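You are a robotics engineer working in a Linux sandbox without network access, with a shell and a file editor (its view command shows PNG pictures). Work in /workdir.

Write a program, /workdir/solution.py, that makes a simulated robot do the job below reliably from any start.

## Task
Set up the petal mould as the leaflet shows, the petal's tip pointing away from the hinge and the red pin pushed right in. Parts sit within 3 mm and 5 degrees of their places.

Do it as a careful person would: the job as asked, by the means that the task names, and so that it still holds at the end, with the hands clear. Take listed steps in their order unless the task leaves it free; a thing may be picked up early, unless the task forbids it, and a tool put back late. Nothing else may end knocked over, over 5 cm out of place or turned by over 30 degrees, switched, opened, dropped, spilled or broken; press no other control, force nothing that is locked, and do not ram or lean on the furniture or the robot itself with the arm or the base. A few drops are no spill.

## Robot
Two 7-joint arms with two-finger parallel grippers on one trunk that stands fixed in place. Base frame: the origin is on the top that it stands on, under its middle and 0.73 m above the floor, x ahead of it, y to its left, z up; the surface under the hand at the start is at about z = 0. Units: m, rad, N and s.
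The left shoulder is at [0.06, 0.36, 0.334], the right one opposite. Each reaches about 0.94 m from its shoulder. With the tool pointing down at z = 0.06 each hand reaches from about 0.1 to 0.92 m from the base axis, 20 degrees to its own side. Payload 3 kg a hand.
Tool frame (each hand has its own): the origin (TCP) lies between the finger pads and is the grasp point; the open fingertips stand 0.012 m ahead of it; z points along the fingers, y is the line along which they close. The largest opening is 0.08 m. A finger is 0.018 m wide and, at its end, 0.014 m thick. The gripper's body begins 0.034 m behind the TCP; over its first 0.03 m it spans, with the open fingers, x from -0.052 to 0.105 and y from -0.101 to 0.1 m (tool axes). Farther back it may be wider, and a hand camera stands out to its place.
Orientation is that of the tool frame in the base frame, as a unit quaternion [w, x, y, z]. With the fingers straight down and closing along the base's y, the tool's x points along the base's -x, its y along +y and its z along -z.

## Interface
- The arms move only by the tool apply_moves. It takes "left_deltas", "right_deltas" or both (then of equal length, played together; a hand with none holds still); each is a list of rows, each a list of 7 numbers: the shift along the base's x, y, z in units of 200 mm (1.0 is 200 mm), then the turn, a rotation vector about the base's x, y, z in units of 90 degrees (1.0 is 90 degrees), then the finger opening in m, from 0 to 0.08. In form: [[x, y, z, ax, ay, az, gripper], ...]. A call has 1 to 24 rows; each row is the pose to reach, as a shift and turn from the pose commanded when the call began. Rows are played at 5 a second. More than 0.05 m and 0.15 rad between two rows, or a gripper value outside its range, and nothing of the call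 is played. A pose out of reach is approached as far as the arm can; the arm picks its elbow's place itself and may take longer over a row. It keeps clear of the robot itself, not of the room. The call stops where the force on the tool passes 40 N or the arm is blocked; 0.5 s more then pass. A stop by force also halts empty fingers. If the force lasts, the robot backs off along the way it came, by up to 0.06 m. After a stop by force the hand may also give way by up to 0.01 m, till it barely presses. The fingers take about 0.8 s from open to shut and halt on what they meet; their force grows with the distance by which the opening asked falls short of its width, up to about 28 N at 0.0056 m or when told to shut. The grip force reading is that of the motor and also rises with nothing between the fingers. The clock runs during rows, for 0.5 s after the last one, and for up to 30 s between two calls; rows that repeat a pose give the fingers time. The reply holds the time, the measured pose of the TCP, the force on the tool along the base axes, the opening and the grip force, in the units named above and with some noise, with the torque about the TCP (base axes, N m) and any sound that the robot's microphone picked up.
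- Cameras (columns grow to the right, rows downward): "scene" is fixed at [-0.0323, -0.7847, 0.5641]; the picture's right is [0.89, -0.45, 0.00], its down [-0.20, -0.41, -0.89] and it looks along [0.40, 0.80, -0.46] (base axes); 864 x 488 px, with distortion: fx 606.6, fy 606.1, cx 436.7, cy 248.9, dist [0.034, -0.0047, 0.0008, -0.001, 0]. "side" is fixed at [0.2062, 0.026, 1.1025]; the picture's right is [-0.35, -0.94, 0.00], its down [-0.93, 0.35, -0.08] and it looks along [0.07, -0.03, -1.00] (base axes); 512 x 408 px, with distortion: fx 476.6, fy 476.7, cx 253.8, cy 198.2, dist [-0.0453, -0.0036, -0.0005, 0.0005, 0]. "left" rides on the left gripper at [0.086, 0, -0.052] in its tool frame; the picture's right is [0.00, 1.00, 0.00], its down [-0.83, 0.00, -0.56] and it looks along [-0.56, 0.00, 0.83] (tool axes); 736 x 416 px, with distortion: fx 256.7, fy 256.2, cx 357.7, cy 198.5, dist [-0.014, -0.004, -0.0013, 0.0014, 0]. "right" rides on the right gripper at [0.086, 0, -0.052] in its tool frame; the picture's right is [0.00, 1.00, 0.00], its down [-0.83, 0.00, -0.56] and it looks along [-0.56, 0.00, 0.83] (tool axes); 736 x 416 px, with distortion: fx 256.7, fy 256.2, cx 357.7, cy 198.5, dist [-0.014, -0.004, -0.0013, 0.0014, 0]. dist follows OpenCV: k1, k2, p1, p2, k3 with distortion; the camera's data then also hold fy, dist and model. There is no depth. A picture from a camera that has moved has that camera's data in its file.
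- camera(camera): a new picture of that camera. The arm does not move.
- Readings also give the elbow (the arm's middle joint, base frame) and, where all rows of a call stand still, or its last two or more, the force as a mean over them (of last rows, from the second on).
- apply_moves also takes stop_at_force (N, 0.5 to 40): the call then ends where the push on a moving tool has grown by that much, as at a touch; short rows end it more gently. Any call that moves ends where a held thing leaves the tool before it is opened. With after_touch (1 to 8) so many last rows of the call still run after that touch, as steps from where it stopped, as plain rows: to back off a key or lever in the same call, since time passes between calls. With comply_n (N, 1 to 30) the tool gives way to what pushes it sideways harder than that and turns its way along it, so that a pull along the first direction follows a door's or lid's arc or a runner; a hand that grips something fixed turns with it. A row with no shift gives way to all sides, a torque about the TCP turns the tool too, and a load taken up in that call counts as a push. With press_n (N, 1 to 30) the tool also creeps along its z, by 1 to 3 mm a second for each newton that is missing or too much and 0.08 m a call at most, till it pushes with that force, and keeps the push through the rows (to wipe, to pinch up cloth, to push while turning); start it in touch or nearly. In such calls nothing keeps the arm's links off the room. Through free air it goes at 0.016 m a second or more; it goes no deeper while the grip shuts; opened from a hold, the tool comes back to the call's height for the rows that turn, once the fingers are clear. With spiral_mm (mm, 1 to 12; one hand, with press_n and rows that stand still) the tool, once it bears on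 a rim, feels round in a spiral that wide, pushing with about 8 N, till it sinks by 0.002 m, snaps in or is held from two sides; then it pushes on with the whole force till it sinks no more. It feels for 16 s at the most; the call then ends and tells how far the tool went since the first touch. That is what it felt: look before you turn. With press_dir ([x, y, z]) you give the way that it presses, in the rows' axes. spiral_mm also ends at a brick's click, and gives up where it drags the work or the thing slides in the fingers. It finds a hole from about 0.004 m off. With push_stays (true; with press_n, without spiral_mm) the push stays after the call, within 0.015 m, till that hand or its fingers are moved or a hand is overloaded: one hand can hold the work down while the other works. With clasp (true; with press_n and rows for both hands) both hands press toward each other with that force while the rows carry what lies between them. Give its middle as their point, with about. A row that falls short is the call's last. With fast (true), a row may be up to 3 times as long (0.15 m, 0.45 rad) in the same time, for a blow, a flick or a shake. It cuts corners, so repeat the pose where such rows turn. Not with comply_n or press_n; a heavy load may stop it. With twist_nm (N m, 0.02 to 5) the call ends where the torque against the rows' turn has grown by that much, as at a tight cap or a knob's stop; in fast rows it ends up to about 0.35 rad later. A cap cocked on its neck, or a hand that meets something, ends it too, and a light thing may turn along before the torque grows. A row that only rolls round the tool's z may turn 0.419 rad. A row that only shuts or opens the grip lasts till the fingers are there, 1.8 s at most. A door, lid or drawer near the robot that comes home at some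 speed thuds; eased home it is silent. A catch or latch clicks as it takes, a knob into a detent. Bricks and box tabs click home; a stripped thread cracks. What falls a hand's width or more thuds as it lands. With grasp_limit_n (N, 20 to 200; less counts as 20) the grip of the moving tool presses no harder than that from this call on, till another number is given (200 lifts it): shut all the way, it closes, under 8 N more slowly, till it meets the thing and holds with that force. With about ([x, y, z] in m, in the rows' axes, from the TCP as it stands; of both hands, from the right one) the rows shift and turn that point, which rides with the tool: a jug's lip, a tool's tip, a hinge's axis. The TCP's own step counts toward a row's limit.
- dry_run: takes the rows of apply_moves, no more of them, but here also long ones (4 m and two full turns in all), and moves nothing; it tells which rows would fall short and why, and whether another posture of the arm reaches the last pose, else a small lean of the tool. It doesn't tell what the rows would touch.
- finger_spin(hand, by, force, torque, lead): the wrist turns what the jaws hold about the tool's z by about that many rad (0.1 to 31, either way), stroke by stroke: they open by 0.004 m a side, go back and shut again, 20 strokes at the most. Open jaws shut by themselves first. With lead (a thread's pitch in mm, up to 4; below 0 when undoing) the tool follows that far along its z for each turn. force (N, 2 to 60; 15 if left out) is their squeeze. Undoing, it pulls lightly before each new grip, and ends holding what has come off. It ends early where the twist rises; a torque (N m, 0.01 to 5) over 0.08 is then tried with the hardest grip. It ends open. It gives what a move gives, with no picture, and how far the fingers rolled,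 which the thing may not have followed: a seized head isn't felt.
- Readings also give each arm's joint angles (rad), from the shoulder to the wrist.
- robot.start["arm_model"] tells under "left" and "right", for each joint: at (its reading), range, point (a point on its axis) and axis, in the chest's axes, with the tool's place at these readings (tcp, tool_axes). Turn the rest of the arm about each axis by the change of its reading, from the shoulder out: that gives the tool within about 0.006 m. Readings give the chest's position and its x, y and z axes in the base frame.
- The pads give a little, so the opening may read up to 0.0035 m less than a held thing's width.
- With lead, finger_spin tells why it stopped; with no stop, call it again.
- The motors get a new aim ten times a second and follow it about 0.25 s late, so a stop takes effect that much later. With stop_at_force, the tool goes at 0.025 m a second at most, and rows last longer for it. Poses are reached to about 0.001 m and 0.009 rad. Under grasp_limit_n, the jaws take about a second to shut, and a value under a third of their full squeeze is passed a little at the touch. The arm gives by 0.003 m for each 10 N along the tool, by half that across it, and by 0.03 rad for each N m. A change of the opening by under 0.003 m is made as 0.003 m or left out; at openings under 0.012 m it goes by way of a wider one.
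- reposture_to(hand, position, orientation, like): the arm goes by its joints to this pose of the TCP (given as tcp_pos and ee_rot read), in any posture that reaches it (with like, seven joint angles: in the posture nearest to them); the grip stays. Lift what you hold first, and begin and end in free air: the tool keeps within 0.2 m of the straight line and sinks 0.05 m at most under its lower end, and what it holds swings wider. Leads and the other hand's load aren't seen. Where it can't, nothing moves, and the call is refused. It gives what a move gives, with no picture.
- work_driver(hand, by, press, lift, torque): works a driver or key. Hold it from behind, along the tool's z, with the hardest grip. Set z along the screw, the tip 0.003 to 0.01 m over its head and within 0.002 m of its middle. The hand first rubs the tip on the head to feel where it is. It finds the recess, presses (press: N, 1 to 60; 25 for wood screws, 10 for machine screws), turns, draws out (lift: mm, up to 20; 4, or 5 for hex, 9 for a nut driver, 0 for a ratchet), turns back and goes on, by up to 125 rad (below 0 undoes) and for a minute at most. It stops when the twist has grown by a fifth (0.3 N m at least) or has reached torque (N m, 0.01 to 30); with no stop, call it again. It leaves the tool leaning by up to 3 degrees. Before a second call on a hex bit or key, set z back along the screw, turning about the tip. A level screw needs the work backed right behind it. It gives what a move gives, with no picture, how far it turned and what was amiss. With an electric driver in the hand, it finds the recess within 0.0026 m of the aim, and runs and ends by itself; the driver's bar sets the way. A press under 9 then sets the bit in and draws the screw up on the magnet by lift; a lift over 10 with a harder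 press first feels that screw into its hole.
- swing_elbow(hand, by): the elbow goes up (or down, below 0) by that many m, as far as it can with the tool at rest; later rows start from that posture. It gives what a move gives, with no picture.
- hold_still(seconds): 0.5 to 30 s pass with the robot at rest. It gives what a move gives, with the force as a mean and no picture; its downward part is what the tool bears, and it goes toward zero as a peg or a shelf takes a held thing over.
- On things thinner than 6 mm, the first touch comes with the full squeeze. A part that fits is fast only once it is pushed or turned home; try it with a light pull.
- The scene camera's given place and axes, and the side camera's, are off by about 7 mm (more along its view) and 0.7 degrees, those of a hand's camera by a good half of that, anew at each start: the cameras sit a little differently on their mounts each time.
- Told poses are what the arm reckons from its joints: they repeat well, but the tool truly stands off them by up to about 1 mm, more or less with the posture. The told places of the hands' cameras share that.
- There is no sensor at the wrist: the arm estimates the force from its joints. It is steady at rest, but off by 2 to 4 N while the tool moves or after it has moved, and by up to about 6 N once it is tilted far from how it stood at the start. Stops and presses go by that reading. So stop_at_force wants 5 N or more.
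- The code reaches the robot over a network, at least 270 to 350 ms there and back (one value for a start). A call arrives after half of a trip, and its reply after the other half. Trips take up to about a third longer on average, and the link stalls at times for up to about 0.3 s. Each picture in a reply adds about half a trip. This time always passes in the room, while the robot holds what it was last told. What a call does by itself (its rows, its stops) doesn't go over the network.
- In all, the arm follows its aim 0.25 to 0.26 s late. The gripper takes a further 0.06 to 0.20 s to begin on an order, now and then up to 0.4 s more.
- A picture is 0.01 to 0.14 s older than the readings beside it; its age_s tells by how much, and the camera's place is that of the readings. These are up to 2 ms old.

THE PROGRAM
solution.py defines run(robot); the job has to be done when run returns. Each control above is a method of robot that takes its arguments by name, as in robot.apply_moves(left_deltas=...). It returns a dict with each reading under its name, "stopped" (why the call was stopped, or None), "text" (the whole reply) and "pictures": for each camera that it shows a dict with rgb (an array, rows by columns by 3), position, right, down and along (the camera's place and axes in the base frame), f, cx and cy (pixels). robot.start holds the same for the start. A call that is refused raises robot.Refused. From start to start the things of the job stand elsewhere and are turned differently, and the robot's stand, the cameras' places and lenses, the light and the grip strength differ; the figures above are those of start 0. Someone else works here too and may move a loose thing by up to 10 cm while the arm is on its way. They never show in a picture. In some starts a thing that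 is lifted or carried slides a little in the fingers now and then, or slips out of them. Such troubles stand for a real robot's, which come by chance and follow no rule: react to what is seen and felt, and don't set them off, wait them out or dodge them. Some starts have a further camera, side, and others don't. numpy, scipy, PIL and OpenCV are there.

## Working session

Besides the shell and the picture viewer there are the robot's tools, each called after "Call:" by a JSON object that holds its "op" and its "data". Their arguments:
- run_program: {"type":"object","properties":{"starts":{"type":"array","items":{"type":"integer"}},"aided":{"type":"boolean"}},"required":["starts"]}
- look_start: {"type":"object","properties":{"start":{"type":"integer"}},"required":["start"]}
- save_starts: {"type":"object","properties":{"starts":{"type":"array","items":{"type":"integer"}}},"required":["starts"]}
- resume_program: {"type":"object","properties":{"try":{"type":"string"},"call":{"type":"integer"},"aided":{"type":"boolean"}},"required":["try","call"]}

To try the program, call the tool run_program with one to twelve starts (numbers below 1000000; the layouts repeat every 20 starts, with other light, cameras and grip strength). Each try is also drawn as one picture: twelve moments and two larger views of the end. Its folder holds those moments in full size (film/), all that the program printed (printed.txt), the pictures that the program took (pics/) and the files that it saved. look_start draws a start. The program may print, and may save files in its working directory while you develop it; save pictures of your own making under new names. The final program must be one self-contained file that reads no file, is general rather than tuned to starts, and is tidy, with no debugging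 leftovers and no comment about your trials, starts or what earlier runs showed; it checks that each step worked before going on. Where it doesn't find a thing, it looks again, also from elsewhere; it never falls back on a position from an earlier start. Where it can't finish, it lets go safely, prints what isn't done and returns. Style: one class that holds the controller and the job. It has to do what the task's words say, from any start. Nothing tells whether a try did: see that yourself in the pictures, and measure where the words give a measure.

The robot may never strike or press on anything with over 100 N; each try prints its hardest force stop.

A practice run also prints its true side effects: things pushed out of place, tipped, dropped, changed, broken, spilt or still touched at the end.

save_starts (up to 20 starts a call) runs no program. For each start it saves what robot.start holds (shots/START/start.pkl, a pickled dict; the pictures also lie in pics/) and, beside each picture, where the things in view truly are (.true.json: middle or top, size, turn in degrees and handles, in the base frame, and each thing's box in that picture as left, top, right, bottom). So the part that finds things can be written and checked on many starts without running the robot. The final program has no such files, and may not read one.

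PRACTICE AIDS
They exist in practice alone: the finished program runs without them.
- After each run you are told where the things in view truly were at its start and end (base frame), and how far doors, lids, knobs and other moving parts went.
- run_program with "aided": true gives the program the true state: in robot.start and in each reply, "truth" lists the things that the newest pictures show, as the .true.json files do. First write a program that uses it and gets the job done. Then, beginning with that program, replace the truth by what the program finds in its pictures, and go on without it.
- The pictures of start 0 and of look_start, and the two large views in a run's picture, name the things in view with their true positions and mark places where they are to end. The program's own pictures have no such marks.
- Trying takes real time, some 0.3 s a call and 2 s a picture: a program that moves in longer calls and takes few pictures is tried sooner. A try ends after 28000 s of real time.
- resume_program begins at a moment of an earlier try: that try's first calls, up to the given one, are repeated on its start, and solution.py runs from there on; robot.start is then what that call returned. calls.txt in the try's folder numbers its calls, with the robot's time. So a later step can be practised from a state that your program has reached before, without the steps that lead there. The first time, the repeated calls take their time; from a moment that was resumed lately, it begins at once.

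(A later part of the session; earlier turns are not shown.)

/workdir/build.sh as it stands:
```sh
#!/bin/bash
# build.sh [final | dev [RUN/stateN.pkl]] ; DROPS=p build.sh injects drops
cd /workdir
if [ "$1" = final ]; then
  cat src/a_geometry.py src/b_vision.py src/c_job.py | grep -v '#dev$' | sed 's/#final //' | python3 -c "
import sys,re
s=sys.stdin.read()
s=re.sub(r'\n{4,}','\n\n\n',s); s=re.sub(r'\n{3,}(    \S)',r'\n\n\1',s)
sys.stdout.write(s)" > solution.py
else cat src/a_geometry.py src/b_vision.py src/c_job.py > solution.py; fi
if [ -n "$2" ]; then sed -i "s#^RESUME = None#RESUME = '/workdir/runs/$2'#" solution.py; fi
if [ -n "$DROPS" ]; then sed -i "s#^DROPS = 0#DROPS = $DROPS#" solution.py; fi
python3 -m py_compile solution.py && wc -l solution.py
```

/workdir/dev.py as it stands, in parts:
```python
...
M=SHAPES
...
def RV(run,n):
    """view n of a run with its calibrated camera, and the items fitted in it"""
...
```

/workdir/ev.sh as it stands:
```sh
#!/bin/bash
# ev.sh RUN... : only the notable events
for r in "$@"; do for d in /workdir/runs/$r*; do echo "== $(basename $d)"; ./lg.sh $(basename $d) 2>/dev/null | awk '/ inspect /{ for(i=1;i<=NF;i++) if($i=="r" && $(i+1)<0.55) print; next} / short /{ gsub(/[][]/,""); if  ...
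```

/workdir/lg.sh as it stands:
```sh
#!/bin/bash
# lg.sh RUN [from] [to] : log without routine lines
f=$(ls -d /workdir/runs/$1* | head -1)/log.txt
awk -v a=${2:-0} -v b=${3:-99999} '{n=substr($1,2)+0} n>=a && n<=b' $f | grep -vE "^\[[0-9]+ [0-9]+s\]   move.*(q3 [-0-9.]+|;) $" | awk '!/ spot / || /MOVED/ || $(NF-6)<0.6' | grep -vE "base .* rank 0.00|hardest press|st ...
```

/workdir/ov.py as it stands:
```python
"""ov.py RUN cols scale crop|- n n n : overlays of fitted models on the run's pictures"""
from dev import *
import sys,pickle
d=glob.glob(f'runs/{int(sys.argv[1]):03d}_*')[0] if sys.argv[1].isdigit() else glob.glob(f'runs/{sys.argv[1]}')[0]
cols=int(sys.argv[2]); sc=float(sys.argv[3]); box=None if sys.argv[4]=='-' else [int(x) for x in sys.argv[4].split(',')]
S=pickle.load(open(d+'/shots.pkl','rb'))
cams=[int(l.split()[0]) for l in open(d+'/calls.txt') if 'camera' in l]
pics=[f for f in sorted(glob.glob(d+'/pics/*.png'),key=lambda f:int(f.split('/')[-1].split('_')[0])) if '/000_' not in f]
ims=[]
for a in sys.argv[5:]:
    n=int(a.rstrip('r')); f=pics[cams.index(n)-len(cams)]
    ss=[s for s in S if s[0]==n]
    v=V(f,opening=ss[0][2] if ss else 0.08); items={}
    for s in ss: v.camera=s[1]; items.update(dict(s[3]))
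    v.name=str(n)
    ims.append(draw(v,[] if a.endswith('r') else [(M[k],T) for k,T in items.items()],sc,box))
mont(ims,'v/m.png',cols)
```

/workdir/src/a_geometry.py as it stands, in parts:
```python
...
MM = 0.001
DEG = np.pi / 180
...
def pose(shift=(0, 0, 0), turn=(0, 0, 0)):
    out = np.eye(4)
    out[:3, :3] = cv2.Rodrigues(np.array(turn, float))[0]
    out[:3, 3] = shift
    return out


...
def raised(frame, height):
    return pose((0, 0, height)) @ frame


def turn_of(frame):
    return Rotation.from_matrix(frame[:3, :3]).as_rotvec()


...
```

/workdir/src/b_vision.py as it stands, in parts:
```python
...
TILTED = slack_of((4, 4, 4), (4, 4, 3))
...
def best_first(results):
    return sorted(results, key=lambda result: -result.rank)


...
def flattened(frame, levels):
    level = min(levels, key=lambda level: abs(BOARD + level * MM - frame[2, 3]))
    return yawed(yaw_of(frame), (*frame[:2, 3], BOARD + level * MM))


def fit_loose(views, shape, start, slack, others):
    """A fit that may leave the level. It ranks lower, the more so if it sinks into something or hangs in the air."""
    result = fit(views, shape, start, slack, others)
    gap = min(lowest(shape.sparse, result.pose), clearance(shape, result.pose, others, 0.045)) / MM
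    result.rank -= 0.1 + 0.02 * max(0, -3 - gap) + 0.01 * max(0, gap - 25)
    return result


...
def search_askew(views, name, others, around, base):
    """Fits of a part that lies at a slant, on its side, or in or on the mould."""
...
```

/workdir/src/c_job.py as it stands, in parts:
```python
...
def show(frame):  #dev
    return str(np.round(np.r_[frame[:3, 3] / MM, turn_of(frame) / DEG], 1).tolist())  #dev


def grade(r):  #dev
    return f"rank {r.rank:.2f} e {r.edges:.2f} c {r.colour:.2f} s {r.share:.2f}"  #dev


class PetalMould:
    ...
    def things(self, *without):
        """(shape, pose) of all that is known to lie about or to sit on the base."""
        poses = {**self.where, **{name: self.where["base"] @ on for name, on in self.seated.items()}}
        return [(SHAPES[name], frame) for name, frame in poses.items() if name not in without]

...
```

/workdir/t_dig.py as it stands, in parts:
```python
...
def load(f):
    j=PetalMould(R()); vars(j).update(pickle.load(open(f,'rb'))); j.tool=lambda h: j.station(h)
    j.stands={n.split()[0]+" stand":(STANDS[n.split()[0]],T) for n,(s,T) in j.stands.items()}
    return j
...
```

Call:
{"op": "resume_program", "data": {"try": "runs/042_start191", "call": 71}}

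```text
start 191: the program ran to its end; ended at 734 s after 266 calls; force stops 0; side effects: none; picture: runs/043_start191/film.png
truly, at the start (base frame, m): drain grid middle [0.365, 0.32, 0.023], turned -90.0 degrees; wire sieve plate middle [0.365, -0.26, 0.022], turned -90.0 degrees; petal deckle middle [0.49, 0.38, 0.019], turned 39.0 degrees; petal plunger middle [0.45, 0.052, 0.033], turned 33.0 degrees; press lever middle [0.463, -0.307, 0.03], turned 91.0 degrees; hinge pin middle [0.452, -0.07, 0.027], turned -90.0 degrees; iron weight middle [0.41, -0.137, 0.022], turned 121.0 degrees; petal mould leaflet middle [0.63, 0.005, 0.133], turned -90.0 degrees; blue craft board middle [0.35, 0.03, 0.014], turned -90.0 degrees; mould base middle [0.275, 0.035, 0.063], turned -90.0 degrees
truly, at the end (base frame, m): drain grid middle [0.275, 0.03, 0.033], turned -90.0 degrees; wire sieve plate middle [0.275, 0.031, 0.04], turned -90.0 degrees; petal deckle middle [0.276, 0.031, 0.053], turned -90.0 degrees; petal plunger middle [0.276, 0.031, 0.067], turned -90.0 degrees; press lever middle [0.275, 0.042, 0.112], turned -90.0 degrees; hinge pin middle [0.27, 0.135, 0.102], turned 90.0 degrees; iron weight middle [0.275, -0.051, 0.123], turned 30.0 degrees; mould base middle [0.275, 0.035, 0.063], turned -90.0 degrees; blue craft board middle [0.35, 0.03, 0.014], turned -90.0 degrees; petal mould leaflet middle [0.63, 0.005, 0.133], turned -90.0 degrees
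```

```bash
cd /workdir && ./lg.sh 043_start191 0 30 | head -20; ./ev.sh 043; ./lg.sh 043_start191 | grep " lever [0-9]"; ./build.sh dev 042_start188/state270.pkl
```

```text
== 043_start191
73 NOTE study sieve
77 spot sieve [287,30,45,15,-14,-89] r 0.84 M
77 way sieve right [2,1,5,160,0,0] 0.071 0.43 ROUGH
89 NOTE tip in sieve 38.8
141 move left 4 [451,50,69,17,178,-0] w 0.0 held thing left the tool
160 move left 22 [422,43,91,48,172,-0] w 0.0 held thing left the tool
167 spot plunger [433,48,8,0,0,14] r 0.87 M
236 move right 13 [309,31,141,179,0,0] w 0.0 held thing left the tool
243 spot pin [375,13,16,1,6,-16] r 0.70 M
243 NOTE study pin
247 way pin left [18,0,7,179,0,10] 0.024 1.34 ROUGH
265 aside pin False
265 NOTE put aside pin [417,7,17,0,0,0]
218 inspect lever 218 [0.3,-0.3,0,0,0,0.1] r 0.81 e 0.82 c 1.00 s 0.96 [(0.81),(0.82),(0.64)]
323 lever 323 [-0.3,-0.5,-0.5,0,0.1,-0.1] r 0.71 e 0.91 c 0.93 s 0.48
325 lever 325 [-0.4,-0.2,-0.5,0,0.1,0] r 0.50 e 0.81 c 0.80 s 0.35
1905 solution.py
```

Call:
{"op": "resume_program", "data": {"try": "runs/042_start188", "call": 270}}

```text
start 188: the program ran to its end; ended at 666 s after 37 calls; force stops 0; side effects: none; picture: runs/044_start188/film.png
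truly, at the start (base frame, m): drain grid middle [0.365, 0.32, 0.023], turned -90.0 degrees; wire sieve plate middle [0.365, -0.26, 0.022], turned -90.0 degrees; petal deckle middle [0.438, 0.328, 0.019], turned 88.0 degrees; petal plunger middle [0.437, 0.09, 0.033], turned -153.0 degrees; press lever middle [0.456, -0.319, 0.03], turned 80.0 degrees; hinge pin middle [0.452, -0.07, 0.027], turned -90.0 degrees; iron weight middle [0.418, -0.007, 0.022], turned -102.0 degrees; petal mould leaflet middle [0.632, 0.118, 0.133], turned -91.0 degrees; blue craft board middle [0.35, 0.03, 0.014], turned -90.0 degrees; mould base middle [0.275, 0.035, 0.063], turned -90.0 degrees
truly, at the end (base frame, m): drain grid middle [0.274, 0.031, 0.033], turned -90.0 degrees; wire sieve plate middle [0.275, 0.031, 0.04], turned -90.0 degrees; petal deckle middle [0.275, 0.031, 0.053], turned -90.0 degrees; petal plunger middle [0.275, 0.031, 0.067], turned -91.0 degrees; press lever middle [0.274, 0.043, 0.112], turned -90.0 degrees; hinge pin middle [0.27, 0.135, 0.102], turned -91.0 degrees; iron weight middle [0.275, -0.051, 0.123], turned -173.0 degrees; petal mould leaflet middle [0.632, 0.118, 0.133], turned -91.0 degrees; mould base middle [0.275, 0.035, 0.063], turned -90.0 degrees; blue craft board middle [0.35, 0.03, 0.014], turned -90.0 degrees
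```

```bash
cd /workdir && ./build.sh
```

```text
1905 solution.py
```

Call:
{"op": "run_program", "data": {"starts": [200,201,202,203,204,205,206,207,208,209,210,211]}}

```text
start 200: the program ran to its end; ended at 590 s after 274 calls; force stops 0; side effects: none; picture: runs/045_start200/film.png
truly, at the start (base frame, m): drain grid middle [0.365, 0.32, 0.023], turned -90.0 degrees; wire sieve plate middle [0.365, -0.26, 0.022], turned -90.0 degrees; petal deckle middle [0.527, 0.335, 0.018], turned 148.0 degrees; petal plunger middle [0.424, 0.034, 0.033], turned 84.0 degrees; press lever middle [0.433, -0.343, 0.03], turned -84.0 degrees; hinge pin middle [0.452, -0.07, 0.027], turned -90.0 degrees; iron weight middle [0.387, -0.123, 0.022], turned 161.0 degrees; petal mould leaflet middle [0.625, 0.03, 0.133], turned -90.0 degrees; blue craft board middle [0.35, 0.03, 0.014], turned -90.0 degrees; mould base middle [0.275, 0.035, 0.063], turned -90.0 degrees
truly, at the end (base frame, m): drain grid middle [0.275, 0.03, 0.033], turned -90.0 degrees; wire sieve plate middle [0.275, 0.03, 0.04], turned -90.0 degrees; petal deckle middle [0.276, 0.03, 0.053], turned -90.0 degrees; petal plunger middle [0.276, 0.029, 0.067], turned -91.0 degrees; press lever middle [0.275, 0.043, 0.112], turned -90.0 degrees; hinge pin middle [0.27, 0.135, 0.102], turned -90.0 degrees; iron weight middle [0.275, -0.05, 0.123], turned 68.0 degrees; mould base middle [0.275, 0.035, 0.063], turned -90.0 degrees; blue craft board middle [0.35, 0.03, 0.014], turned -90.0 degrees; petal mould leaflet middle [0.625, 0.03, 0.133], turned -90.0 degrees

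start 201: the program ran to its end; ended at 548 s after 281 calls; force stops 0; side effects: none; picture: runs/045_start201/film.png
truly, at the start (base frame, m): drain grid middle [0.365, 0.32, 0.023], turned -90.0 degrees; wire sieve plate middle [0.365, -0.26, 0.022], turned -90.0 degrees; petal deckle middle [0.489, 0.36, 0.019], turned 126.0 degrees; petal plunger middle [0.434, 0.101, 0.033], turned 167.0 degrees; press lever middle [0.527, -0.269, 0.03], turned 179.0 degrees; hinge pin middle [0.452, -0.07, 0.027], turned -90.0 degrees; iron weight middle [0.485, 0.226, 0.022], turned 119.0 degrees; petal mould leaflet middle [0.625, 0.03, 0.133], turned -90.0 degrees; blue craft board middle [0.35, 0.03, 0.014], turned -90.0 degrees; mould base middle [0.275, 0.035, 0.063], turned -90.0 degrees
truly, at the end (base frame, m): drain grid middle [0.276, 0.031, 0.033], turned -90.0 degrees; wire sieve plate middle [0.276, 0.03, 0.04], turned -90.0 degrees; petal deckle middle [0.275, 0.03, 0.053], turned -90.0 degrees; petal plunger middle [0.275, 0.03, 0.067], turned -90.0 degrees; press lever middle [0.275, 0.043, 0.112], turned -90.0 degrees; hinge pin middle [0.27, 0.135, 0.102], turned -90.0 degrees; iron weight middle [0.275, -0.051, 0.123], turned -123.0 degrees; mould base middle [0.275, 0.035, 0.063], turned -90.0 degrees; blue craft board middle [0.35, 0.03, 0.014], turned -90.0 degrees; petal mould leaflet middle [0.625, 0.03, 0.133], turned -90.0 degrees

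start 202: the program ran to its end; ended at 518 s after 257 calls; force stops 0; side effects: none; picture: runs/045_start202/film.png
truly, at the start (base frame, m): drain grid middle [0.365, 0.32, 0.023], turned -90.0 degrees; wire sieve plate middle [0.365, -0.26, 0.022], turned -90.0 degrees; petal deckle middle [0.525, 0.361, 0.018], turned -39.0 degrees; petal plunger middle [0.313, 0.206, 0.033], turned -173.0 degrees; press lever middle [0.492, -0.315, 0.03], turned -135.0 degrees; hinge pin middle [0.452, -0.07, 0.027], turned -90.0 degrees; iron weight middle [0.39, 0.01, 0.022], turned 81.0 degrees; petal mould leaflet middle [0.628, 0.001, 0.133], turned -91.0 degrees; blue craft board middle [0.35, 0.03, 0.014], turned -90.0 degrees; mould base middle [0.275, 0.035, 0.063], turned -90.0 degrees
truly, at the end (base frame, m): drain grid middle [0.275, 0.029, 0.033], turned -90.0 degrees; wire sieve plate middle [0.275, 0.03, 0.04], turned -90.0 degrees; petal deckle middle [0.275, 0.03, 0.053], turned -90.0 degrees; petal plunger middle [0.275, 0.03, 0.067], turned -89.0 degrees; press lever middle [0.275, 0.042, 0.112], turned -90.0 degrees; hinge pin middle [0.27, 0.134, 0.102], turned -90.0 degrees; iron weight middle [0.275, -0.051, 0.123], turned 24.0 degrees; mould base middle [0.275, 0.035, 0.063], turned -90.0 degrees; blue craft board middle [0.35, 0.03, 0.014], turned -90.0 degrees; petal mould leaflet middle [0.628, 0.001, 0.133], turned -91.0 degrees

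start 203: the program ran to its end; ended at 683 s after 325 calls; force stops 0; side effects: none; picture: runs/045_start203/film.png
truly, at the start (base frame, m): drain grid middle [0.365, 0.27, 0.023], turned -90.0 degrees; wire sieve plate middle [0.365, -0.31, 0.022], turned -90.0 degrees; petal deckle middle [0.51, 0.326, 0.019], turned 134.0 degrees; petal plunger middle [0.393, 0.107, 0.033], turned 119.0 degrees; press lever middle [0.463, -0.294, 0.03], turned 66.0 degrees; hinge pin middle [0.452, -0.12, 0.027], turned -90.0 degrees; iron weight middle [0.413, -0.02, 0.022], turned 148.0 degrees; petal mould leaflet middle [0.627, -0.009, 0.133], turned -90.0 degrees; blue craft board middle [0.35, -0.02, 0.014], turned -90.0 degrees
truly, at the end (base frame, m): drain grid middle [0.275, -0.02, 0.033], turned -90.0 degrees; wire sieve plate middle [0.276, -0.02, 0.04], turned -90.0 degrees; petal deckle middle [0.275, -0.02, 0.053], turned -90.0 degrees; petal plunger middle [0.275, -0.02, 0.067], turned -89.0 degrees; press lever middle [0.275, -0.008, 0.112], turned -90.0 degrees; hinge pin middle [0.27, 0.084, 0.102], turned -90.0 degrees; iron weight middle [0.275, -0.1, 0.123], turned 81.0 degrees; mould base middle [0.275, -0.015, 0.063], turned -90.0 degrees; blue craft board middle [0.35, -0.02, 0.014], turned -90.0 degrees; petal mould leaflet middle [0.627, -0.009, 0.133], turned -90.0 degrees

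start 204: the program ran to its end; ended at 494 s after 226 calls; force stops 0; side effects: none; picture: runs/045_start204/film.png
truly, at the start (base frame, m): drain grid middle [0.365, 0.32, 0.023], turned -90.0 degrees; wire sieve plate middle [0.365, -0.26, 0.022], turned -90.0 degrees; petal deckle middle [0.469, 0.322, 0.019], turned 100.0 degrees; petal plunger middle [0.424, 0.127, 0.033], turned -64.0 degrees; press lever middle [0.447, -0.333, 0.03], turned 106.0 degrees; hinge pin middle [0.452, -0.07, 0.027], turned -90.0 degrees; iron weight middle [0.389, -0.128, 0.022], turned -14.0 degrees; petal mould leaflet middle [0.625, 0.03, 0.133], turned -90.0 degrees; blue craft board middle [0.35, 0.03, 0.014], turned -90.0 degrees; mould base middle [0.275, 0.035, 0.063], turned -90.0 degrees
truly, at the end (base frame, m): drain grid middle [0.275, 0.029, 0.033], turned -90.0 degrees; wire sieve plate middle [0.275, 0.03, 0.04], turned -90.0 degrees; petal deckle middle [0.276, 0.031, 0.053], turned -90.0 degrees; petal plunger middle [0.276, 0.03, 0.067], turned -91.0 degrees; press lever middle [0.275, 0.042, 0.112], turned -90.0 degrees; hinge pin middle [0.27, 0.134, 0.102], turned -90.0 degrees; iron weight middle [0.275, -0.051, 0.123], turned -99.0 degrees; mould base middle [0.275, 0.035, 0.063], turned -90.0 degrees; blue craft board middle [0.35, 0.03, 0.014], turned -90.0 degrees; petal mould leaflet middle [0.625, 0.03, 0.133], turned -90.0 degrees

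start 205: the program ran to its end; ended at 786 s after 373 calls; force stops 0; side effects: none; picture: runs/045_start205/film.png
truly, at the start (base frame, m): drain grid middle [0.365, 0.32, 0.023], turned -90.0 degrees; wire sieve plate middle [0.365, -0.26, 0.022], turned -90.0 degrees; petal deckle middle [0.478, 0.338, 0.019], turned 46.0 degrees; petal plunger middle [0.413, 0.148, 0.033], turned -117.0 degrees; press lever middle [0.48, -0.205, 0.03], turned 76.0 degrees; hinge pin middle [0.452, -0.07, 0.027], turned -90.0 degrees; iron weight middle [0.416, -0.01, 0.022], turned -99.0 degrees; petal mould leaflet middle [0.625, 0.03, 0.133], turned -90.0 degrees
truly, at the end (base frame, m): drain grid middle [0.275, 0.03, 0.033], turned 90.0 degrees; wire sieve plate middle [0.276, 0.03, 0.04], turned -90.0 degrees; petal deckle middle [0.276, 0.031, 0.053], turned -90.0 degrees; petal plunger middle [0.276, 0.031, 0.067], turned -91.0 degrees; press lever middle [0.276, 0.043, 0.112], turned -90.0 degrees; hinge pin middle [0.27, 0.135, 0.102], turned -90.0 degrees; iron weight middle [0.276, -0.05, 0.123], turned -107.0 degrees; mould base middle [0.275, 0.035, 0.063], turned -90.0 degrees; blue craft board middle [0.35, 0.03, 0.014], turned -90.0 degrees; petal mould leaflet middle [0.625, 0.03, 0.133], turned -90.0 degrees

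start 206: the program ran to its end; ended at 981 s after 432 calls; force stops 0; side effects: none; picture: runs/045_start206/film.png
truly, at the start (base frame, m): drain grid middle [0.365, 0.32, 0.023], turned -90.0 degrees; wire sieve plate middle [0.365, -0.26, 0.022], turned -90.0 degrees; petal deckle middle [0.523, 0.318, 0.019], turned -11.0 degrees; petal plunger middle [0.453, 0.046, 0.033], turned 103.0 degrees; press lever middle [0.447, -0.329, 0.03], turned 93.0 degrees; hinge pin middle [0.452, -0.07, 0.027], turned -90.0 degrees; iron weight middle [0.372, 0.157, 0.022], turned -169.0 degrees; petal mould leaflet middle [0.635, 0.05, 0.133], turned -89.0 degrees; blue craft board middle [0.35, 0.03, 0.014], turned -90.0 degrees; mould base middle [0.275, 0.035, 0.063], turned -90.0 degrees
truly, at the end (base frame, m): drain grid middle [0.275, 0.03, 0.033], turned -90.0 degrees; wire sieve plate middle [0.275, 0.03, 0.04], turned -90.0 degrees; petal deckle middle [0.275, 0.03, 0.053], turned -90.0 degrees; petal plunger middle [0.275, 0.03, 0.067], turned -90.0 degrees; press lever middle [0.275, 0.043, 0.112], turned -90.0 degrees; hinge pin middle [0.27, 0.135, 0.102], turned -90.0 degrees; iron weight middle [0.275, -0.051, 0.123], turned 97.0 degrees; mould base middle [0.275, 0.035, 0.063], turned -90.0 degrees; blue craft board middle [0.35, 0.03, 0.014], turned -90.0 degrees; petal mould leaflet middle [0.635, 0.05, 0.133], turned -89.0 degrees

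start 207: the program ran to its end; ended at 964 s after 381 calls; force stops 0; side effects: none; picture: runs/045_start207/film.png
truly, at the start (base frame, m): drain grid middle [0.365, 0.32, 0.023], turned -90.0 degrees; wire sieve plate middle [0.365, -0.26, 0.022], turned -90.0 degrees; petal deckle middle [0.498, 0.392, 0.019], turned -46.0 degrees; petal plunger middle [0.439, 0.076, 0.033], turned 55.0 degrees; press lever middle [0.479, -0.334, 0.03], turned 93.0 degrees; hinge pin middle [0.452, -0.07, 0.027], turned -90.0 degrees; iron weight middle [0.431, 0.24, 0.022], turned -94.0 degrees; petal mould leaflet middle [0.625, 0.03, 0.133], turned -90.0 degrees; blue craft board middle [0.35, 0.03, 0.014], turned -90.0 degrees
truly, at the end (base frame, m): drain grid middle [0.275, 0.03, 0.033], turned -90.0 degrees; wire sieve plate middle [0.275, 0.03, 0.04], turned -90.0 degrees; petal deckle middle [0.275, 0.031, 0.053], turned -90.0 degrees; petal plunger middle [0.276, 0.03, 0.067], turned -91.0 degrees; press lever middle [0.275, 0.043, 0.112], turned -90.0 degrees; hinge pin middle [0.27, 0.135, 0.102], turned -89.0 degrees; iron weight middle [0.275, -0.05, 0.123], turned 148.0 degrees; mould base middle [0.275, 0.035, 0.063], turned -90.0 degrees; blue craft board middle [0.35, 0.03, 0.014], turned -90.0 degrees; petal mould leaflet middle [0.625, 0.03, 0.133], turned -90.0 degrees

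start 208: the program ran to its end; ended at 562 s after 256 calls; force stops 0; side effects: none; picture: runs/045_start208/film.png
truly, at the start (base frame, m): drain grid middle [0.365, 0.32, 0.023], turned -90.0 degrees; wire sieve plate middle [0.365, -0.26, 0.022], turned -90.0 degrees; petal deckle middle [0.438, 0.328, 0.019], turned 88.0 degrees; petal plunger middle [0.437, 0.09, 0.033], turned -153.0 degrees; press lever middle [0.456, -0.319, 0.03], turned 80.0 degrees; hinge pin middle [0.452, -0.07, 0.027], turned -90.0 degrees; iron weight middle [0.418, -0.007, 0.022], turned -102.0 degrees; petal mould leaflet middle [0.632, 0.118, 0.133], turned -91.0 degrees; blue craft board middle [0.35, 0.03, 0.014], turned -90.0 degrees; mould base middle [0.275, 0.035, 0.063], turned -90.0 degrees
truly, at the end (base frame, m): drain grid middle [0.275, 0.03, 0.033], turned -90.0 degrees; wire sieve plate middle [0.275, 0.03, 0.04], turned -90.0 degrees; petal deckle middle [0.276, 0.03, 0.053], turned -90.0 degrees; petal plunger middle [0.276, 0.03, 0.067], turned -91.0 degrees; press lever middle [0.275, 0.043, 0.112], turned -90.0 degrees; hinge pin middle [0.27, 0.135, 0.102], turned -90.0 degrees; iron weight middle [0.275, -0.051, 0.123], turned -157.0 degrees; petal mould leaflet middle [0.632, 0.118, 0.133], turned -91.0 degrees; mould base middle [0.275, 0.035, 0.063], turned -90.0 degrees; blue craft board middle [0.35, 0.03, 0.014], turned -90.0 degrees

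start 209: the program ran to its end; ended at 553 s after 256 calls; force stops 0; side effects: none; picture: runs/045_start209/film.png
truly, at the start (base frame, m): drain grid middle [0.365, 0.32, 0.023], turned -90.0 degrees; wire sieve plate middle [0.365, -0.26, 0.022], turned -90.0 degrees; petal deckle middle [0.512, 0.379, 0.019], turned -45.0 degrees; petal plunger middle [0.408, 0.165, 0.033], turned 69.0 degrees; press lever middle [0.527, -0.308, 0.029], turned 2.0 degrees; hinge pin middle [0.452, -0.07, 0.027], turned -90.0 degrees; iron weight middle [0.402, -0.146, 0.022], turned 74.0 degrees; petal mould leaflet middle [0.625, 0.03, 0.133], turned -90.0 degrees
truly, at the end (base frame, m): drain grid middle [0.275, 0.031, 0.033], turned -90.0 degrees; wire sieve plate middle [0.276, 0.03, 0.04], turned -90.0 degrees; petal deckle middle [0.276, 0.031, 0.053], turned -90.0 degrees; petal plunger middle [0.276, 0.031, 0.067], turned -90.0 degrees; press lever middle [0.275, 0.043, 0.112], turned -90.0 degrees; hinge pin middle [0.27, 0.135, 0.102], turned -90.0 degrees; iron weight middle [0.275, -0.051, 0.123], turned -21.0 degrees; mould base middle [0.275, 0.035, 0.063], turned -90.0 degrees; blue craft board middle [0.35, 0.03, 0.014], turned -90.0 degrees; petal mould leaflet middle [0.625, 0.03, 0.133], turned -90.0 degrees

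start 210: the program ran to its end; ended at 549 s after 254 calls; force stops 0; side effects: none; picture: runs/045_start210/film.png
truly, at the start (base frame, m): drain grid middle [0.365, 0.32, 0.023], turned -90.0 degrees; wire sieve plate middle [0.365, -0.26, 0.022], turned -90.0 degrees; petal deckle middle [0.484, 0.333, 0.019], turned 143.0 degrees; petal plunger middle [0.445, 0.16, 0.033], turned -170.0 degrees; press lever middle [0.465, -0.247, 0.03], turned -90.0 degrees; hinge pin middle [0.452, -0.07, 0.027], turned -90.0 degrees; iron weight middle [0.38, 0.038, 0.022], turned 165.0 degrees; petal mould leaflet middle [0.625, 0.03, 0.133], turned -90.0 degrees; blue craft board middle [0.35, 0.03, 0.014], turned -90.0 degrees; mould base middle [0.275, 0.035, 0.063], turned -90.0 degrees
truly, at the end (base frame, m): drain grid middle [0.275, 0.03, 0.033], turned -90.0 degrees; wire sieve plate middle [0.275, 0.031, 0.04], turned -90.0 degrees; petal deckle middle [0.276, 0.031, 0.053], turned -90.0 degrees; petal plunger middle [0.276, 0.03, 0.067], turned -91.0 degrees; press lever middle [0.275, 0.043, 0.112], turned -90.0 degrees; hinge pin middle [0.27, 0.135, 0.102], turned -89.0 degrees; iron weight middle [0.276, -0.051, 0.123], turned 97.0 degrees; mould base middle [0.275, 0.035, 0.063], turned -90.0 degrees; blue craft board middle [0.35, 0.03, 0.014], turned -90.0 degrees; petal mould leaflet middle [0.625, 0.03, 0.133], turned -90.0 degrees

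start 211: the program ran to its end; ended at 503 s after 231 calls; force stops 0; side effects: none; picture: runs/045_start211/film.png
truly, at the start (base frame, m): drain grid middle [0.365, 0.32, 0.023], turned -90.0 degrees; wire sieve plate middle [0.365, -0.26, 0.022], turned -90.0 degrees; petal deckle middle [0.49, 0.38, 0.019], turned 39.0 degrees; petal plunger middle [0.45, 0.052, 0.033], turned 33.0 degrees; press lever middle [0.463, -0.307, 0.03], turned 91.0 degrees; hinge pin middle [0.452, -0.07, 0.027], turned -90.0 degrees; iron weight middle [0.41, -0.137, 0.022], turned 121.0 degrees; petal mould leaflet middle [0.63, 0.005, 0.133], turned -90.0 degrees; blue craft board middle [0.35, 0.03, 0.014], turned -90.0 degrees
truly, at the end (base frame, m): drain grid middle [0.275, 0.03, 0.033], turned -90.0 degrees; wire sieve plate middle [0.275, 0.03, 0.04], turned -90.0 degrees; petal deckle middle [0.276, 0.031, 0.053], turned -90.0 degrees; petal plunger middle [0.276, 0.03, 0.067], turned -90.0 degrees; press lever middle [0.275, 0.042, 0.112], turned -90.0 degrees; hinge pin middle [0.27, 0.134, 0.102], turned -90.0 degrees; iron weight middle [0.275, -0.052, 0.123], turned 29.0 degrees; mould base middle [0.275, 0.035, 0.063], turned -90.0 degrees; blue craft board middle [0.35, 0.03, 0.014], turned -90.0 degrees; petal mould leaflet middle [0.63, 0.005, 0.133], turned -90.0 degrees
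```

```bash
cd /workdir && ./ev.sh 045
```

```text
== 045_start200
55 spot sieve [364,-259,18,0,-0,90] r 0.93 M
62 aside sieve [302,-192,9,0,0,90]
73 spot leaflet [528,29,0,-0,0,-0] r 0.78 M
104 NOTE study deckle
119 aside deckle [482,347,9,0,0,90]
== 045_start201
78 NOTE study deckle
93 aside deckle [477,350,9,0,0,90]
168 spot lever [525,-268,8,7,-0,178] r 0.73 M
177 move right 4 [476,-267,47,-2,-175,0] w 0.0 held thing left the tool
== 045_start202
122 aside plunger [335,227,9,0,0,180]
== 045_start203
82 NOTE study deckle
97 aside deckle [455,317,9,0,0,60]
98 move left 14 [463,317,49,145,106,0] w 0.0043 held thing left the tool
105 spot deckle [476,319,9,0,0,91] r 0.89 M
172 NOTE study lever
187 aside lever [455,-302,9,0,0,120]
== 045_start204
== 045_start205
137 NOTE study lever
156 aside lever [440,-212,9,0,0,120]
157 move right 4 [470,-241,59,-110,141,-0] w 0.0 held thing left the tool
164 spot lever [479,-209,9,0,0,75] r 0.89 M
164 NOTE study lever
187 aside lever [460,-252,9,0,0,120]
275 move left 12 [385,-29,109,175,-42,-0] w 0.0 held thing left the tool
283 spot weight [403,-23,9,0,0,-3] r 0.91 M
299 move left 8 [367,-41,141,163,-74,-0] w 0.0 held thing left the tool
307 spot weight [383,-33,9,0,0,2] r 0.90 M
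321 move right 17 [366,-43,120,165,-70,-0] w 0.0 held thing left the tool
328 spot weight [371,-42,9,0,0,2] r 0.89 M
338 check [-1,0,0,-0,-0,0] r 0.06 e 0.12 c 0.52 s 0.91
344 spot weight [376,-126,9,0,0,-0] r 0.92 M
== 045_start206
78 NOTE study deckle
93 aside deckle [457,327,9,0,0,-60]
148 move left 16 [408,37,99,-169,-60,0] w 0.0 held thing left the tool
155 spot plunger [409,37,8,0,0,160] r 0.84 M
198 move right 6 [280,4,148,-127,126,-0] w 0.0 held thing left the tool
205 spot lever [396,34,15,75,-46,-54] r 0.72 M
205 NOTE study lever
209 spot lever [375,33,16,-78,50,-51] r 0.60 M
209 way lever left [43,-13,10,20,-117,-115] 0.036 1.31 ROUGH
226 aside lever False
226 NOTE put aside lever [377,-72,17,-68,68,-69]
240 NOTE study lever
245 spot lever [399,-69,20,71,-73,-64] r 0.67 M
245 way lever right [30,8,10,85,-2,-2] 0.036 1.64 ROUGH
249 spot lever [377,-106,16,-68,68,-70] r 0.65 M
249 way lever right [93,-6,40,-84,-84,-58] 0.024 1.04 ROUGH
253 spot lever [400,-70,21,71,-73,-64] r 0.73 M
253 way lever right [30,8,10,85,-2,-1] 0.036 1.64 ROUGH
257 spot lever [377,-98,16,-68,69,-69] r 0.64 M
261 NOTE study lever
265 spot lever [398,-71,16,70,-70,-69] r 0.81 M
265 way lever left [93,9,40,83,-83,59] 0.024 -0.3 ROUGH
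280 aside lever False
280 NOTE put aside lever [397,-132,11,0,23,178]
282 no way down left [304,-129,76,-93,-93,-49]
336 move right 4 [426,-71,50,-179,0,-0] w 0.0 held thing left the tool
390 move left 8 [370,18,139,169,-61,-0] w 0.0004 held thing left the tool
398 spot weight [379,45,9,0,0,-3] r 0.90 M
== 045_start207
67 move right 6 [275,30,80,127,-127,-0] w 0.0027 held thing left the tool
74 spot sieve [273,31,37,0,-0,89] r 0.73 M
99 short 2.6 0.2 2.2
186 move right 6 [425,-69,140,180,0,0] w 0.0 held thing left the tool
193 spot pin [409,-73,27,0,0,3] r 0.62 M
198 spot pin [411,-71,15,0,7,-2] r 0.50 M
202 check [0,0,-0,-0,0,1] r 0.39 e 0.40 c 1.00 s 0.97
208 spot pin [409,-72,27,0,0,6] r 0.64 M
213 spot pin [411,-71,19,0,-1,-2] r 0.49 M
254 move left 14 [407,156,85,177,-26,-0] w 0.0 held thing left the tool
262 spot weight [422,218,9,0,0,-4] r 0.86 M
280 move left 6 [290,-48,171,-155,90,0] w 0.0 held thing left the tool
287 spot weight [335,-45,17,1,30,1] r 0.72 M
305 spot weight [334,-59,15,-0,29,-1] r 0.72 M
305 NOTE study weight
335 held slid [11,0,-5,-0,6,0] r 0.03 e 0.45 c 0.09 s 0.59
335 NOTE put aside weight [385,-52,9,0,0,0]
339 held slid [8,1,-2,0,3,0] r 0.26 e 0.40 c 0.75 s 0.59
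348 spot weight [395,-59,9,0,0,-1] r 0.94 M
== 045_start208
24 NOTE study grid
39 aside deckle [480,350,9,0,0,90]
== 045_start209
== 045_start210
80 NOTE study deckle
95 aside deckle [477,347,9,0,0,90]
140 spot plunger [445,158,9,0,-0,-169] r 0.68 M
== 045_start211
43 short 5.3 0.5 3.4
```

```bash
cd /workdir && ./lg.sh 045_start207 186 222 | grep -v "reposture\|state\| base" | cut -c1-140; echo; ./lg.sh 045_start207 280 348 | grep -v "reposture\|state\| base" | cut -c1-140; grep camera runs/045_start207/calls.txt | awk '$1>190 && $1<340{print $1}' | tr '\n' ' '
```

```text
186 move right 6 [425.6,-69.9,140.8,180,0.2,0] err [-0.6,0.3,-0.4,0,0.1,0.1] F [-1.1,-1,-0.2] w 0.0 STOP row 6  held thing left the tool; th
193 spot pin 193 [409.1,-73.5,27,0,0,3.5] r 0.62 e 0.62 c 1.00 s 0.98 MOVED
193 way pin right [-25.5,0,4,180,0,0] 0.034 3.27 
198 spot pin 198 [411.6,-71.4,15.8,0.2,7,-2.7] r 0.50 e 0.57 c 1.00 s 0.97 MOVED
202 check [0.7,0.7,-0.2,-0.2,0.2,1.7] r 0.39 e 0.40 c 1.00 s 0.97
208 spot pin 208 [409.1,-72.2,27,0,0,6.9] r 0.64 e 0.64 c 1.00 s 0.98 MOVED
208 way pin right [-25.5,0,4,180,0,0] 0.034 2.77 
213 spot pin 213 [411.6,-71.1,19.2,0,-1.8,-2.2] r 0.49 e 0.60 c 1.00 s 0.97 MOVED
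217 check [-1.1,0.6,-0.2,0.1,-0.4,1.6] r 0.50 e 0.64 c 0.78 s 0.97

280 move left 6 [290.8,-48.4,171.6,-155.7,90.2,0.7] err [19.3,0.3,6.6,-0.6,-0.1,0] F [1.8,1.4,2.5] w 0.0 STOP row 4  held thing left the too
280 TEXT heard: thud
287 spot weight 287 [335.4,-45.9,17.9,1,30.5,1.3] r 0.72 e 0.83 c 1.00 s 0.99 MOVED
287 way weight right [0,0,16,46.6,173.9,0] 0.06 2.91 
295 check [-0.4,-0.3,-0.1,-0.5,0.2,-0.2] r 0.79 e 0.79 c 1.00 s 1.00
305 spot weight 304 [334.3,-59.6,15.9,-0.5,29.1,-1.3] r 0.72 e 0.83 c 1.00 s 0.96 MOVED
305 NOTE study weight
316 way weight right [0,0,16,173.9,-46.6,0] 0.052 2.61 
329 check [-0.4,-0.1,0.5,-0.5,-0.6,0.2] r 0.73 e 0.73 c 1.00 s 1.00
335 held slid [11,0.4,-5,-0.1,6.4,0.1] r 0.03 e 0.45 c 0.09 s 0.59
335 NOTE put aside weight [385,-52.5,9,0,0,0]
339 held slid [8.4,1.4,-2.3,0,3.1,0] r 0.26 e 0.40 c 0.75 s 0.59
341 move right 4 [384.3,-53.5,43.9,173.8,-46.8,0.7] err [-0.3,-0.5,18.8,0,-0.2,-0.1] F [-0.6,0.2,-3.2] w 0.0406 STOP row 2  force on the too
348 spot weight 348 [395.8,-59.7,9,0,0,-1.3] r 0.94 e 0.94 c 1.00 s 1.00 MOVED
348 way weight left [0,0,16,178.5,23.5,0] 0.06 4.0 
192 193 196 198 202 207 208 211 213 217 224 226 229 234 237 238 241 243 248 261 262 265 267 272 279 286 287 289 291 295 304 305 307 311 315 316 319 323 329 335 339 
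```

```bash
cd /workdir && python3 ov.py 045_start207 2 1 - 198 202 295 329 335 339; awk '{n=substr($1,2)+0} n>=295 && n<=303 || n>=329 && n<=335' runs/045_start207/log.txt | sed -E 's/ q \[.*\] elbow \[[^]]*\]//' | cut -c1-190
```

```text
[295 742s] check 295 [-0.4, -0.3, -0.1, -0.5, 0.2, -0.2] rank 0.79 e 0.79 c 1.00 s 1.00
[296 745s]   move right 4 [343.4, -49.1, 35.1, -40.4, -144.4, 10.6] err [-0.2, -0.9, -0.0, 0.3, -0.2, -0.0] F [-0.4, -1.5, -0.3] w 0.0601 ; 
[297 747s]   move right 1 [343.9, -49.0, 35.0, -40.4, -144.4, 10.7] err [0.3, -0.8, -0.1, 0.1, -0.2, 0.0] F [-0.4, -1.5, -1.0] w 0.0441 ; 
[298 749s]   move right 4 [344.3, -48.9, 54.5, -40.4, -144.3, 10.7] err [0.7, -0.7, -0.6, 0.2, -0.1, -0.0] F [-0.6, -0.6, -2.2] w 0.0406 ; 
[299 750s]   move right 1 [344.3, -48.9, 54.6, -40.5, -144.4, 10.7] err [0.7, -0.7, -0.5, 0.1, -0.2, -0.0] F [-0.4, -0.8, 0.8] w 0.0605 ; 
[300 752s]   move right 5 [364.9, -48.9, 88.9, -40.4, -144.3, 10.7] err [0.8, -0.6, -0.5, 0.2, -0.1, -0.0] F [-1.2, -0.6, 0.5] w 0.0605 ; 
[301 754s]   move right 7 [364.2, -49.3, 209.6, -40.5, -144.4, 10.7] err [0.1, -1.0, -0.4, 0.1, -0.2, -0.0] F [-1.1, 1.0, 1.5] w 0.0605 ; 
[302 756s]   reposture right [-0.1, 0.1, 0.1, -0.2, 0.1, -0.3] q [0.37, -0.46, -0.14, 2.63, 0.01, 1.22, 0.24] ; 
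[303 758s]   move right 1 [380.3, -275.0, 280.0, 0.2, -164.9, -0.2] err [0.2, -0.1, 0.1, -0.1, 0.0, -0.1] F [-0.4, 0.2, 0.3] w 0.08 ; 
[329 848s] check 329 [-0.4, -0.1, 0.5, -0.5, -0.6, 0.2] rank 0.73 e 0.73 c 1.00 s 1.00
[330 850s]   move right 4 [343.9, -56.2, 35.5, 159.4, -46.7, -41.4] err [0.4, -0.6, 0.2, -0.2, -0.1, 0.2] F [0.1, 0.6, 0.9] w 0.0601 ; 
[331 851s]   move right 1 [343.9, -56.1, 35.5, 159.5, -46.9, -41.2] err [0.4, -0.5, 0.2, -0.2, -0.3, 0.1] F [-0.2, 0.7, 1.2] w 0.0406 ; 
[332 853s]   move right 4 [344.2, -55.9, 55.9, 159.4, -46.9, -41.2] err [0.7, -0.3, 0.6, -0.3, -0.2, 0.1] F [-0.2, 0.9, 1.8] w 0.0406 ; 
[333 855s]   move right 4 [343.2, -56.4, 70.6, 159.5, -46.9, -41.2] err [-0.3, -0.8, 0.3, -0.2, -0.3, 0.1] F [0.6, -0.2, -2.2] w 0.0406 ; 
[334 858s]   move right 13 [350.0, -50.1, 188.3, 127.0, -127.0, 0.2] err [0.4, -0.6, 0.2, -0.2, 0.2, -0.0] F [-0.6, -1.1, -2.2] w 0.0406 ; 
[335 858s] held 335 slid [11.0, 0.4, -5.0, -0.1, 6.4, 0.1] rank 0.03 e 0.45 c 0.09 s 0.59
[335 858s] NOTE put aside weight [385.0, -52.5, 9.0, 0.0, 0.0, 0.0]
```

View /workdir/v/m.png

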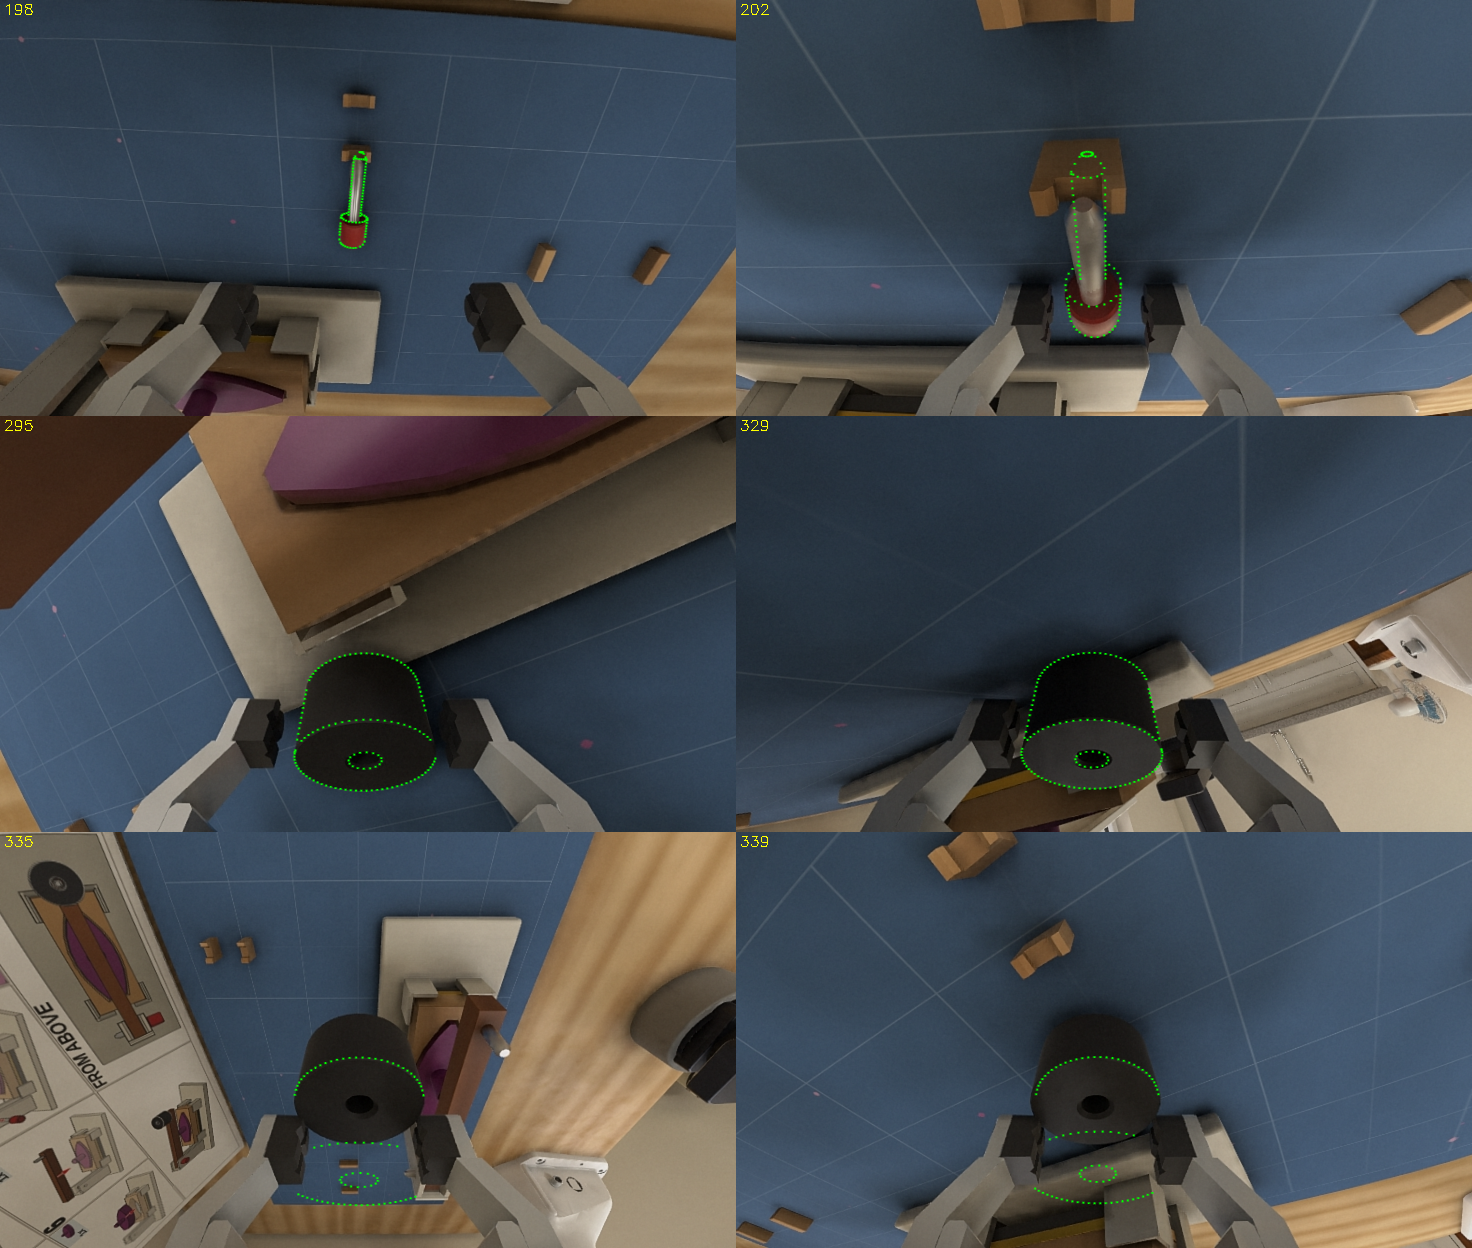

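```bash
cd /workdir && cat > t_a.py <<'E'
from t_dig import *
run='045_start207'; j=load(f'runs/{run}/state193.pkl'); j.log=lambda *a: print(*a); j.shot=lambda *a: None
vs=[]
for n in (196,198):
    v,it=RV(run,n); v.number=n; v.camera=v.told@j.mount['right']; vs.append(v)
P=it['pin']; others=j.things('pin')
for pitch in (7,0,-7,-14,-20):
  for dz in (0,4,8):
    r=fit_loose(vs,M['pin'],raised(flattened(P,(7.4,)),dz*MM)@pose(turn=(0,pitch*DEG,0)),TILTED,others)
    print(pitch,dz,np.round(show(r.pose),1),np.round(turn_of(r.pose)[1]/DEG),grade(r))
for r in best_first(search_askew(vs,'pin',others,P,j.where['base']))[:4]: print(np.round(show(r.pose),1),grade(r))
E
python3 t_a.py
```

```text
7 0 [411.7 -71.5  16.1  -2.9   6.8] 7.0 rank 0.47 e 0.57 c 1.00 s 0.97
7 4 [411.9 -71.4  16.5  -3.    6.5] 6.0 rank 0.45 e 0.56 c 1.00 s 0.97
7 8 [411.4 -71.3  18.2  -2.3   0.3] 0.0 rank 0.46 e 0.56 c 1.00 s 0.97
0 0 [411.2 -71.3  18.2  -2.2   1.1] -1.0 rank 0.48 e 0.59 c 1.00 s 0.97
0 4 [411.2 -71.2  18.5  -2.1   1.5] -1.0 rank 0.47 e 0.58 c 1.00 s 0.97
0 8 [411.3 -71.2  18.7  -1.9   1.7] -2.0 rank 0.47 e 0.58 c 1.00 s 0.97
-7 0 [411.1 -71.3  18.6  -2.    2.5] -3.0 rank 0.48 e 0.58 c 1.00 s 0.97
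-7 4 [411.3 -71.2  19.1  -2.    3.1] -3.0 rank 0.48 e 0.58 c 1.00 s 0.97
-7 8 [411.5 -71.2  19.5  -2.    3.3] -3.0 rank 0.47 e 0.58 c 1.00 s 0.97
-14 0 [410.9 -70.7  20.8  -0.8   7.9] -8.0 rank 0.45 e 0.56 c 1.00 s 0.97
-14 4 [411.1 -70.6  21.2  -0.7   8.2] -8.0 rank 0.46 e 0.56 c 1.00 s 0.97
-14 8 [411.6 -70.6  22.6  -1.    9.6] -10.0 rank 0.44 e 0.54 c 1.00 s 0.97
-20 0 [410.1 -71.   17.3  -0.9  11.6] -12.0 rank 0.36 e 0.46 c 1.00 s 0.97
-20 4 [411.3 -70.7  22.3  -1.1  10. ] -10.0 rank 0.45 e 0.55 c 1.00 s 0.97
-20 8 [411.6 -71.2  24.5  -2.2  13.1] -13.0 rank 0.40 e 0.50 c 1.00 s 0.97
[411.2 -70.6  21.3  -0.6   7.6] rank 0.48 e 0.59 c 1.00 s 0.97
[411.2 -71.2  18.7  -2.1   2.1] rank 0.48 e 0.58 c 1.00 s 0.97
[411.4 -71.1  19.   -1.8   2.6] rank 0.47 e 0.58 c 1.00 s 0.97
[411.1 -70.7  20.9  -0.6   7.2] rank 0.47 e 0.57 c 1.00 s 0.97
```

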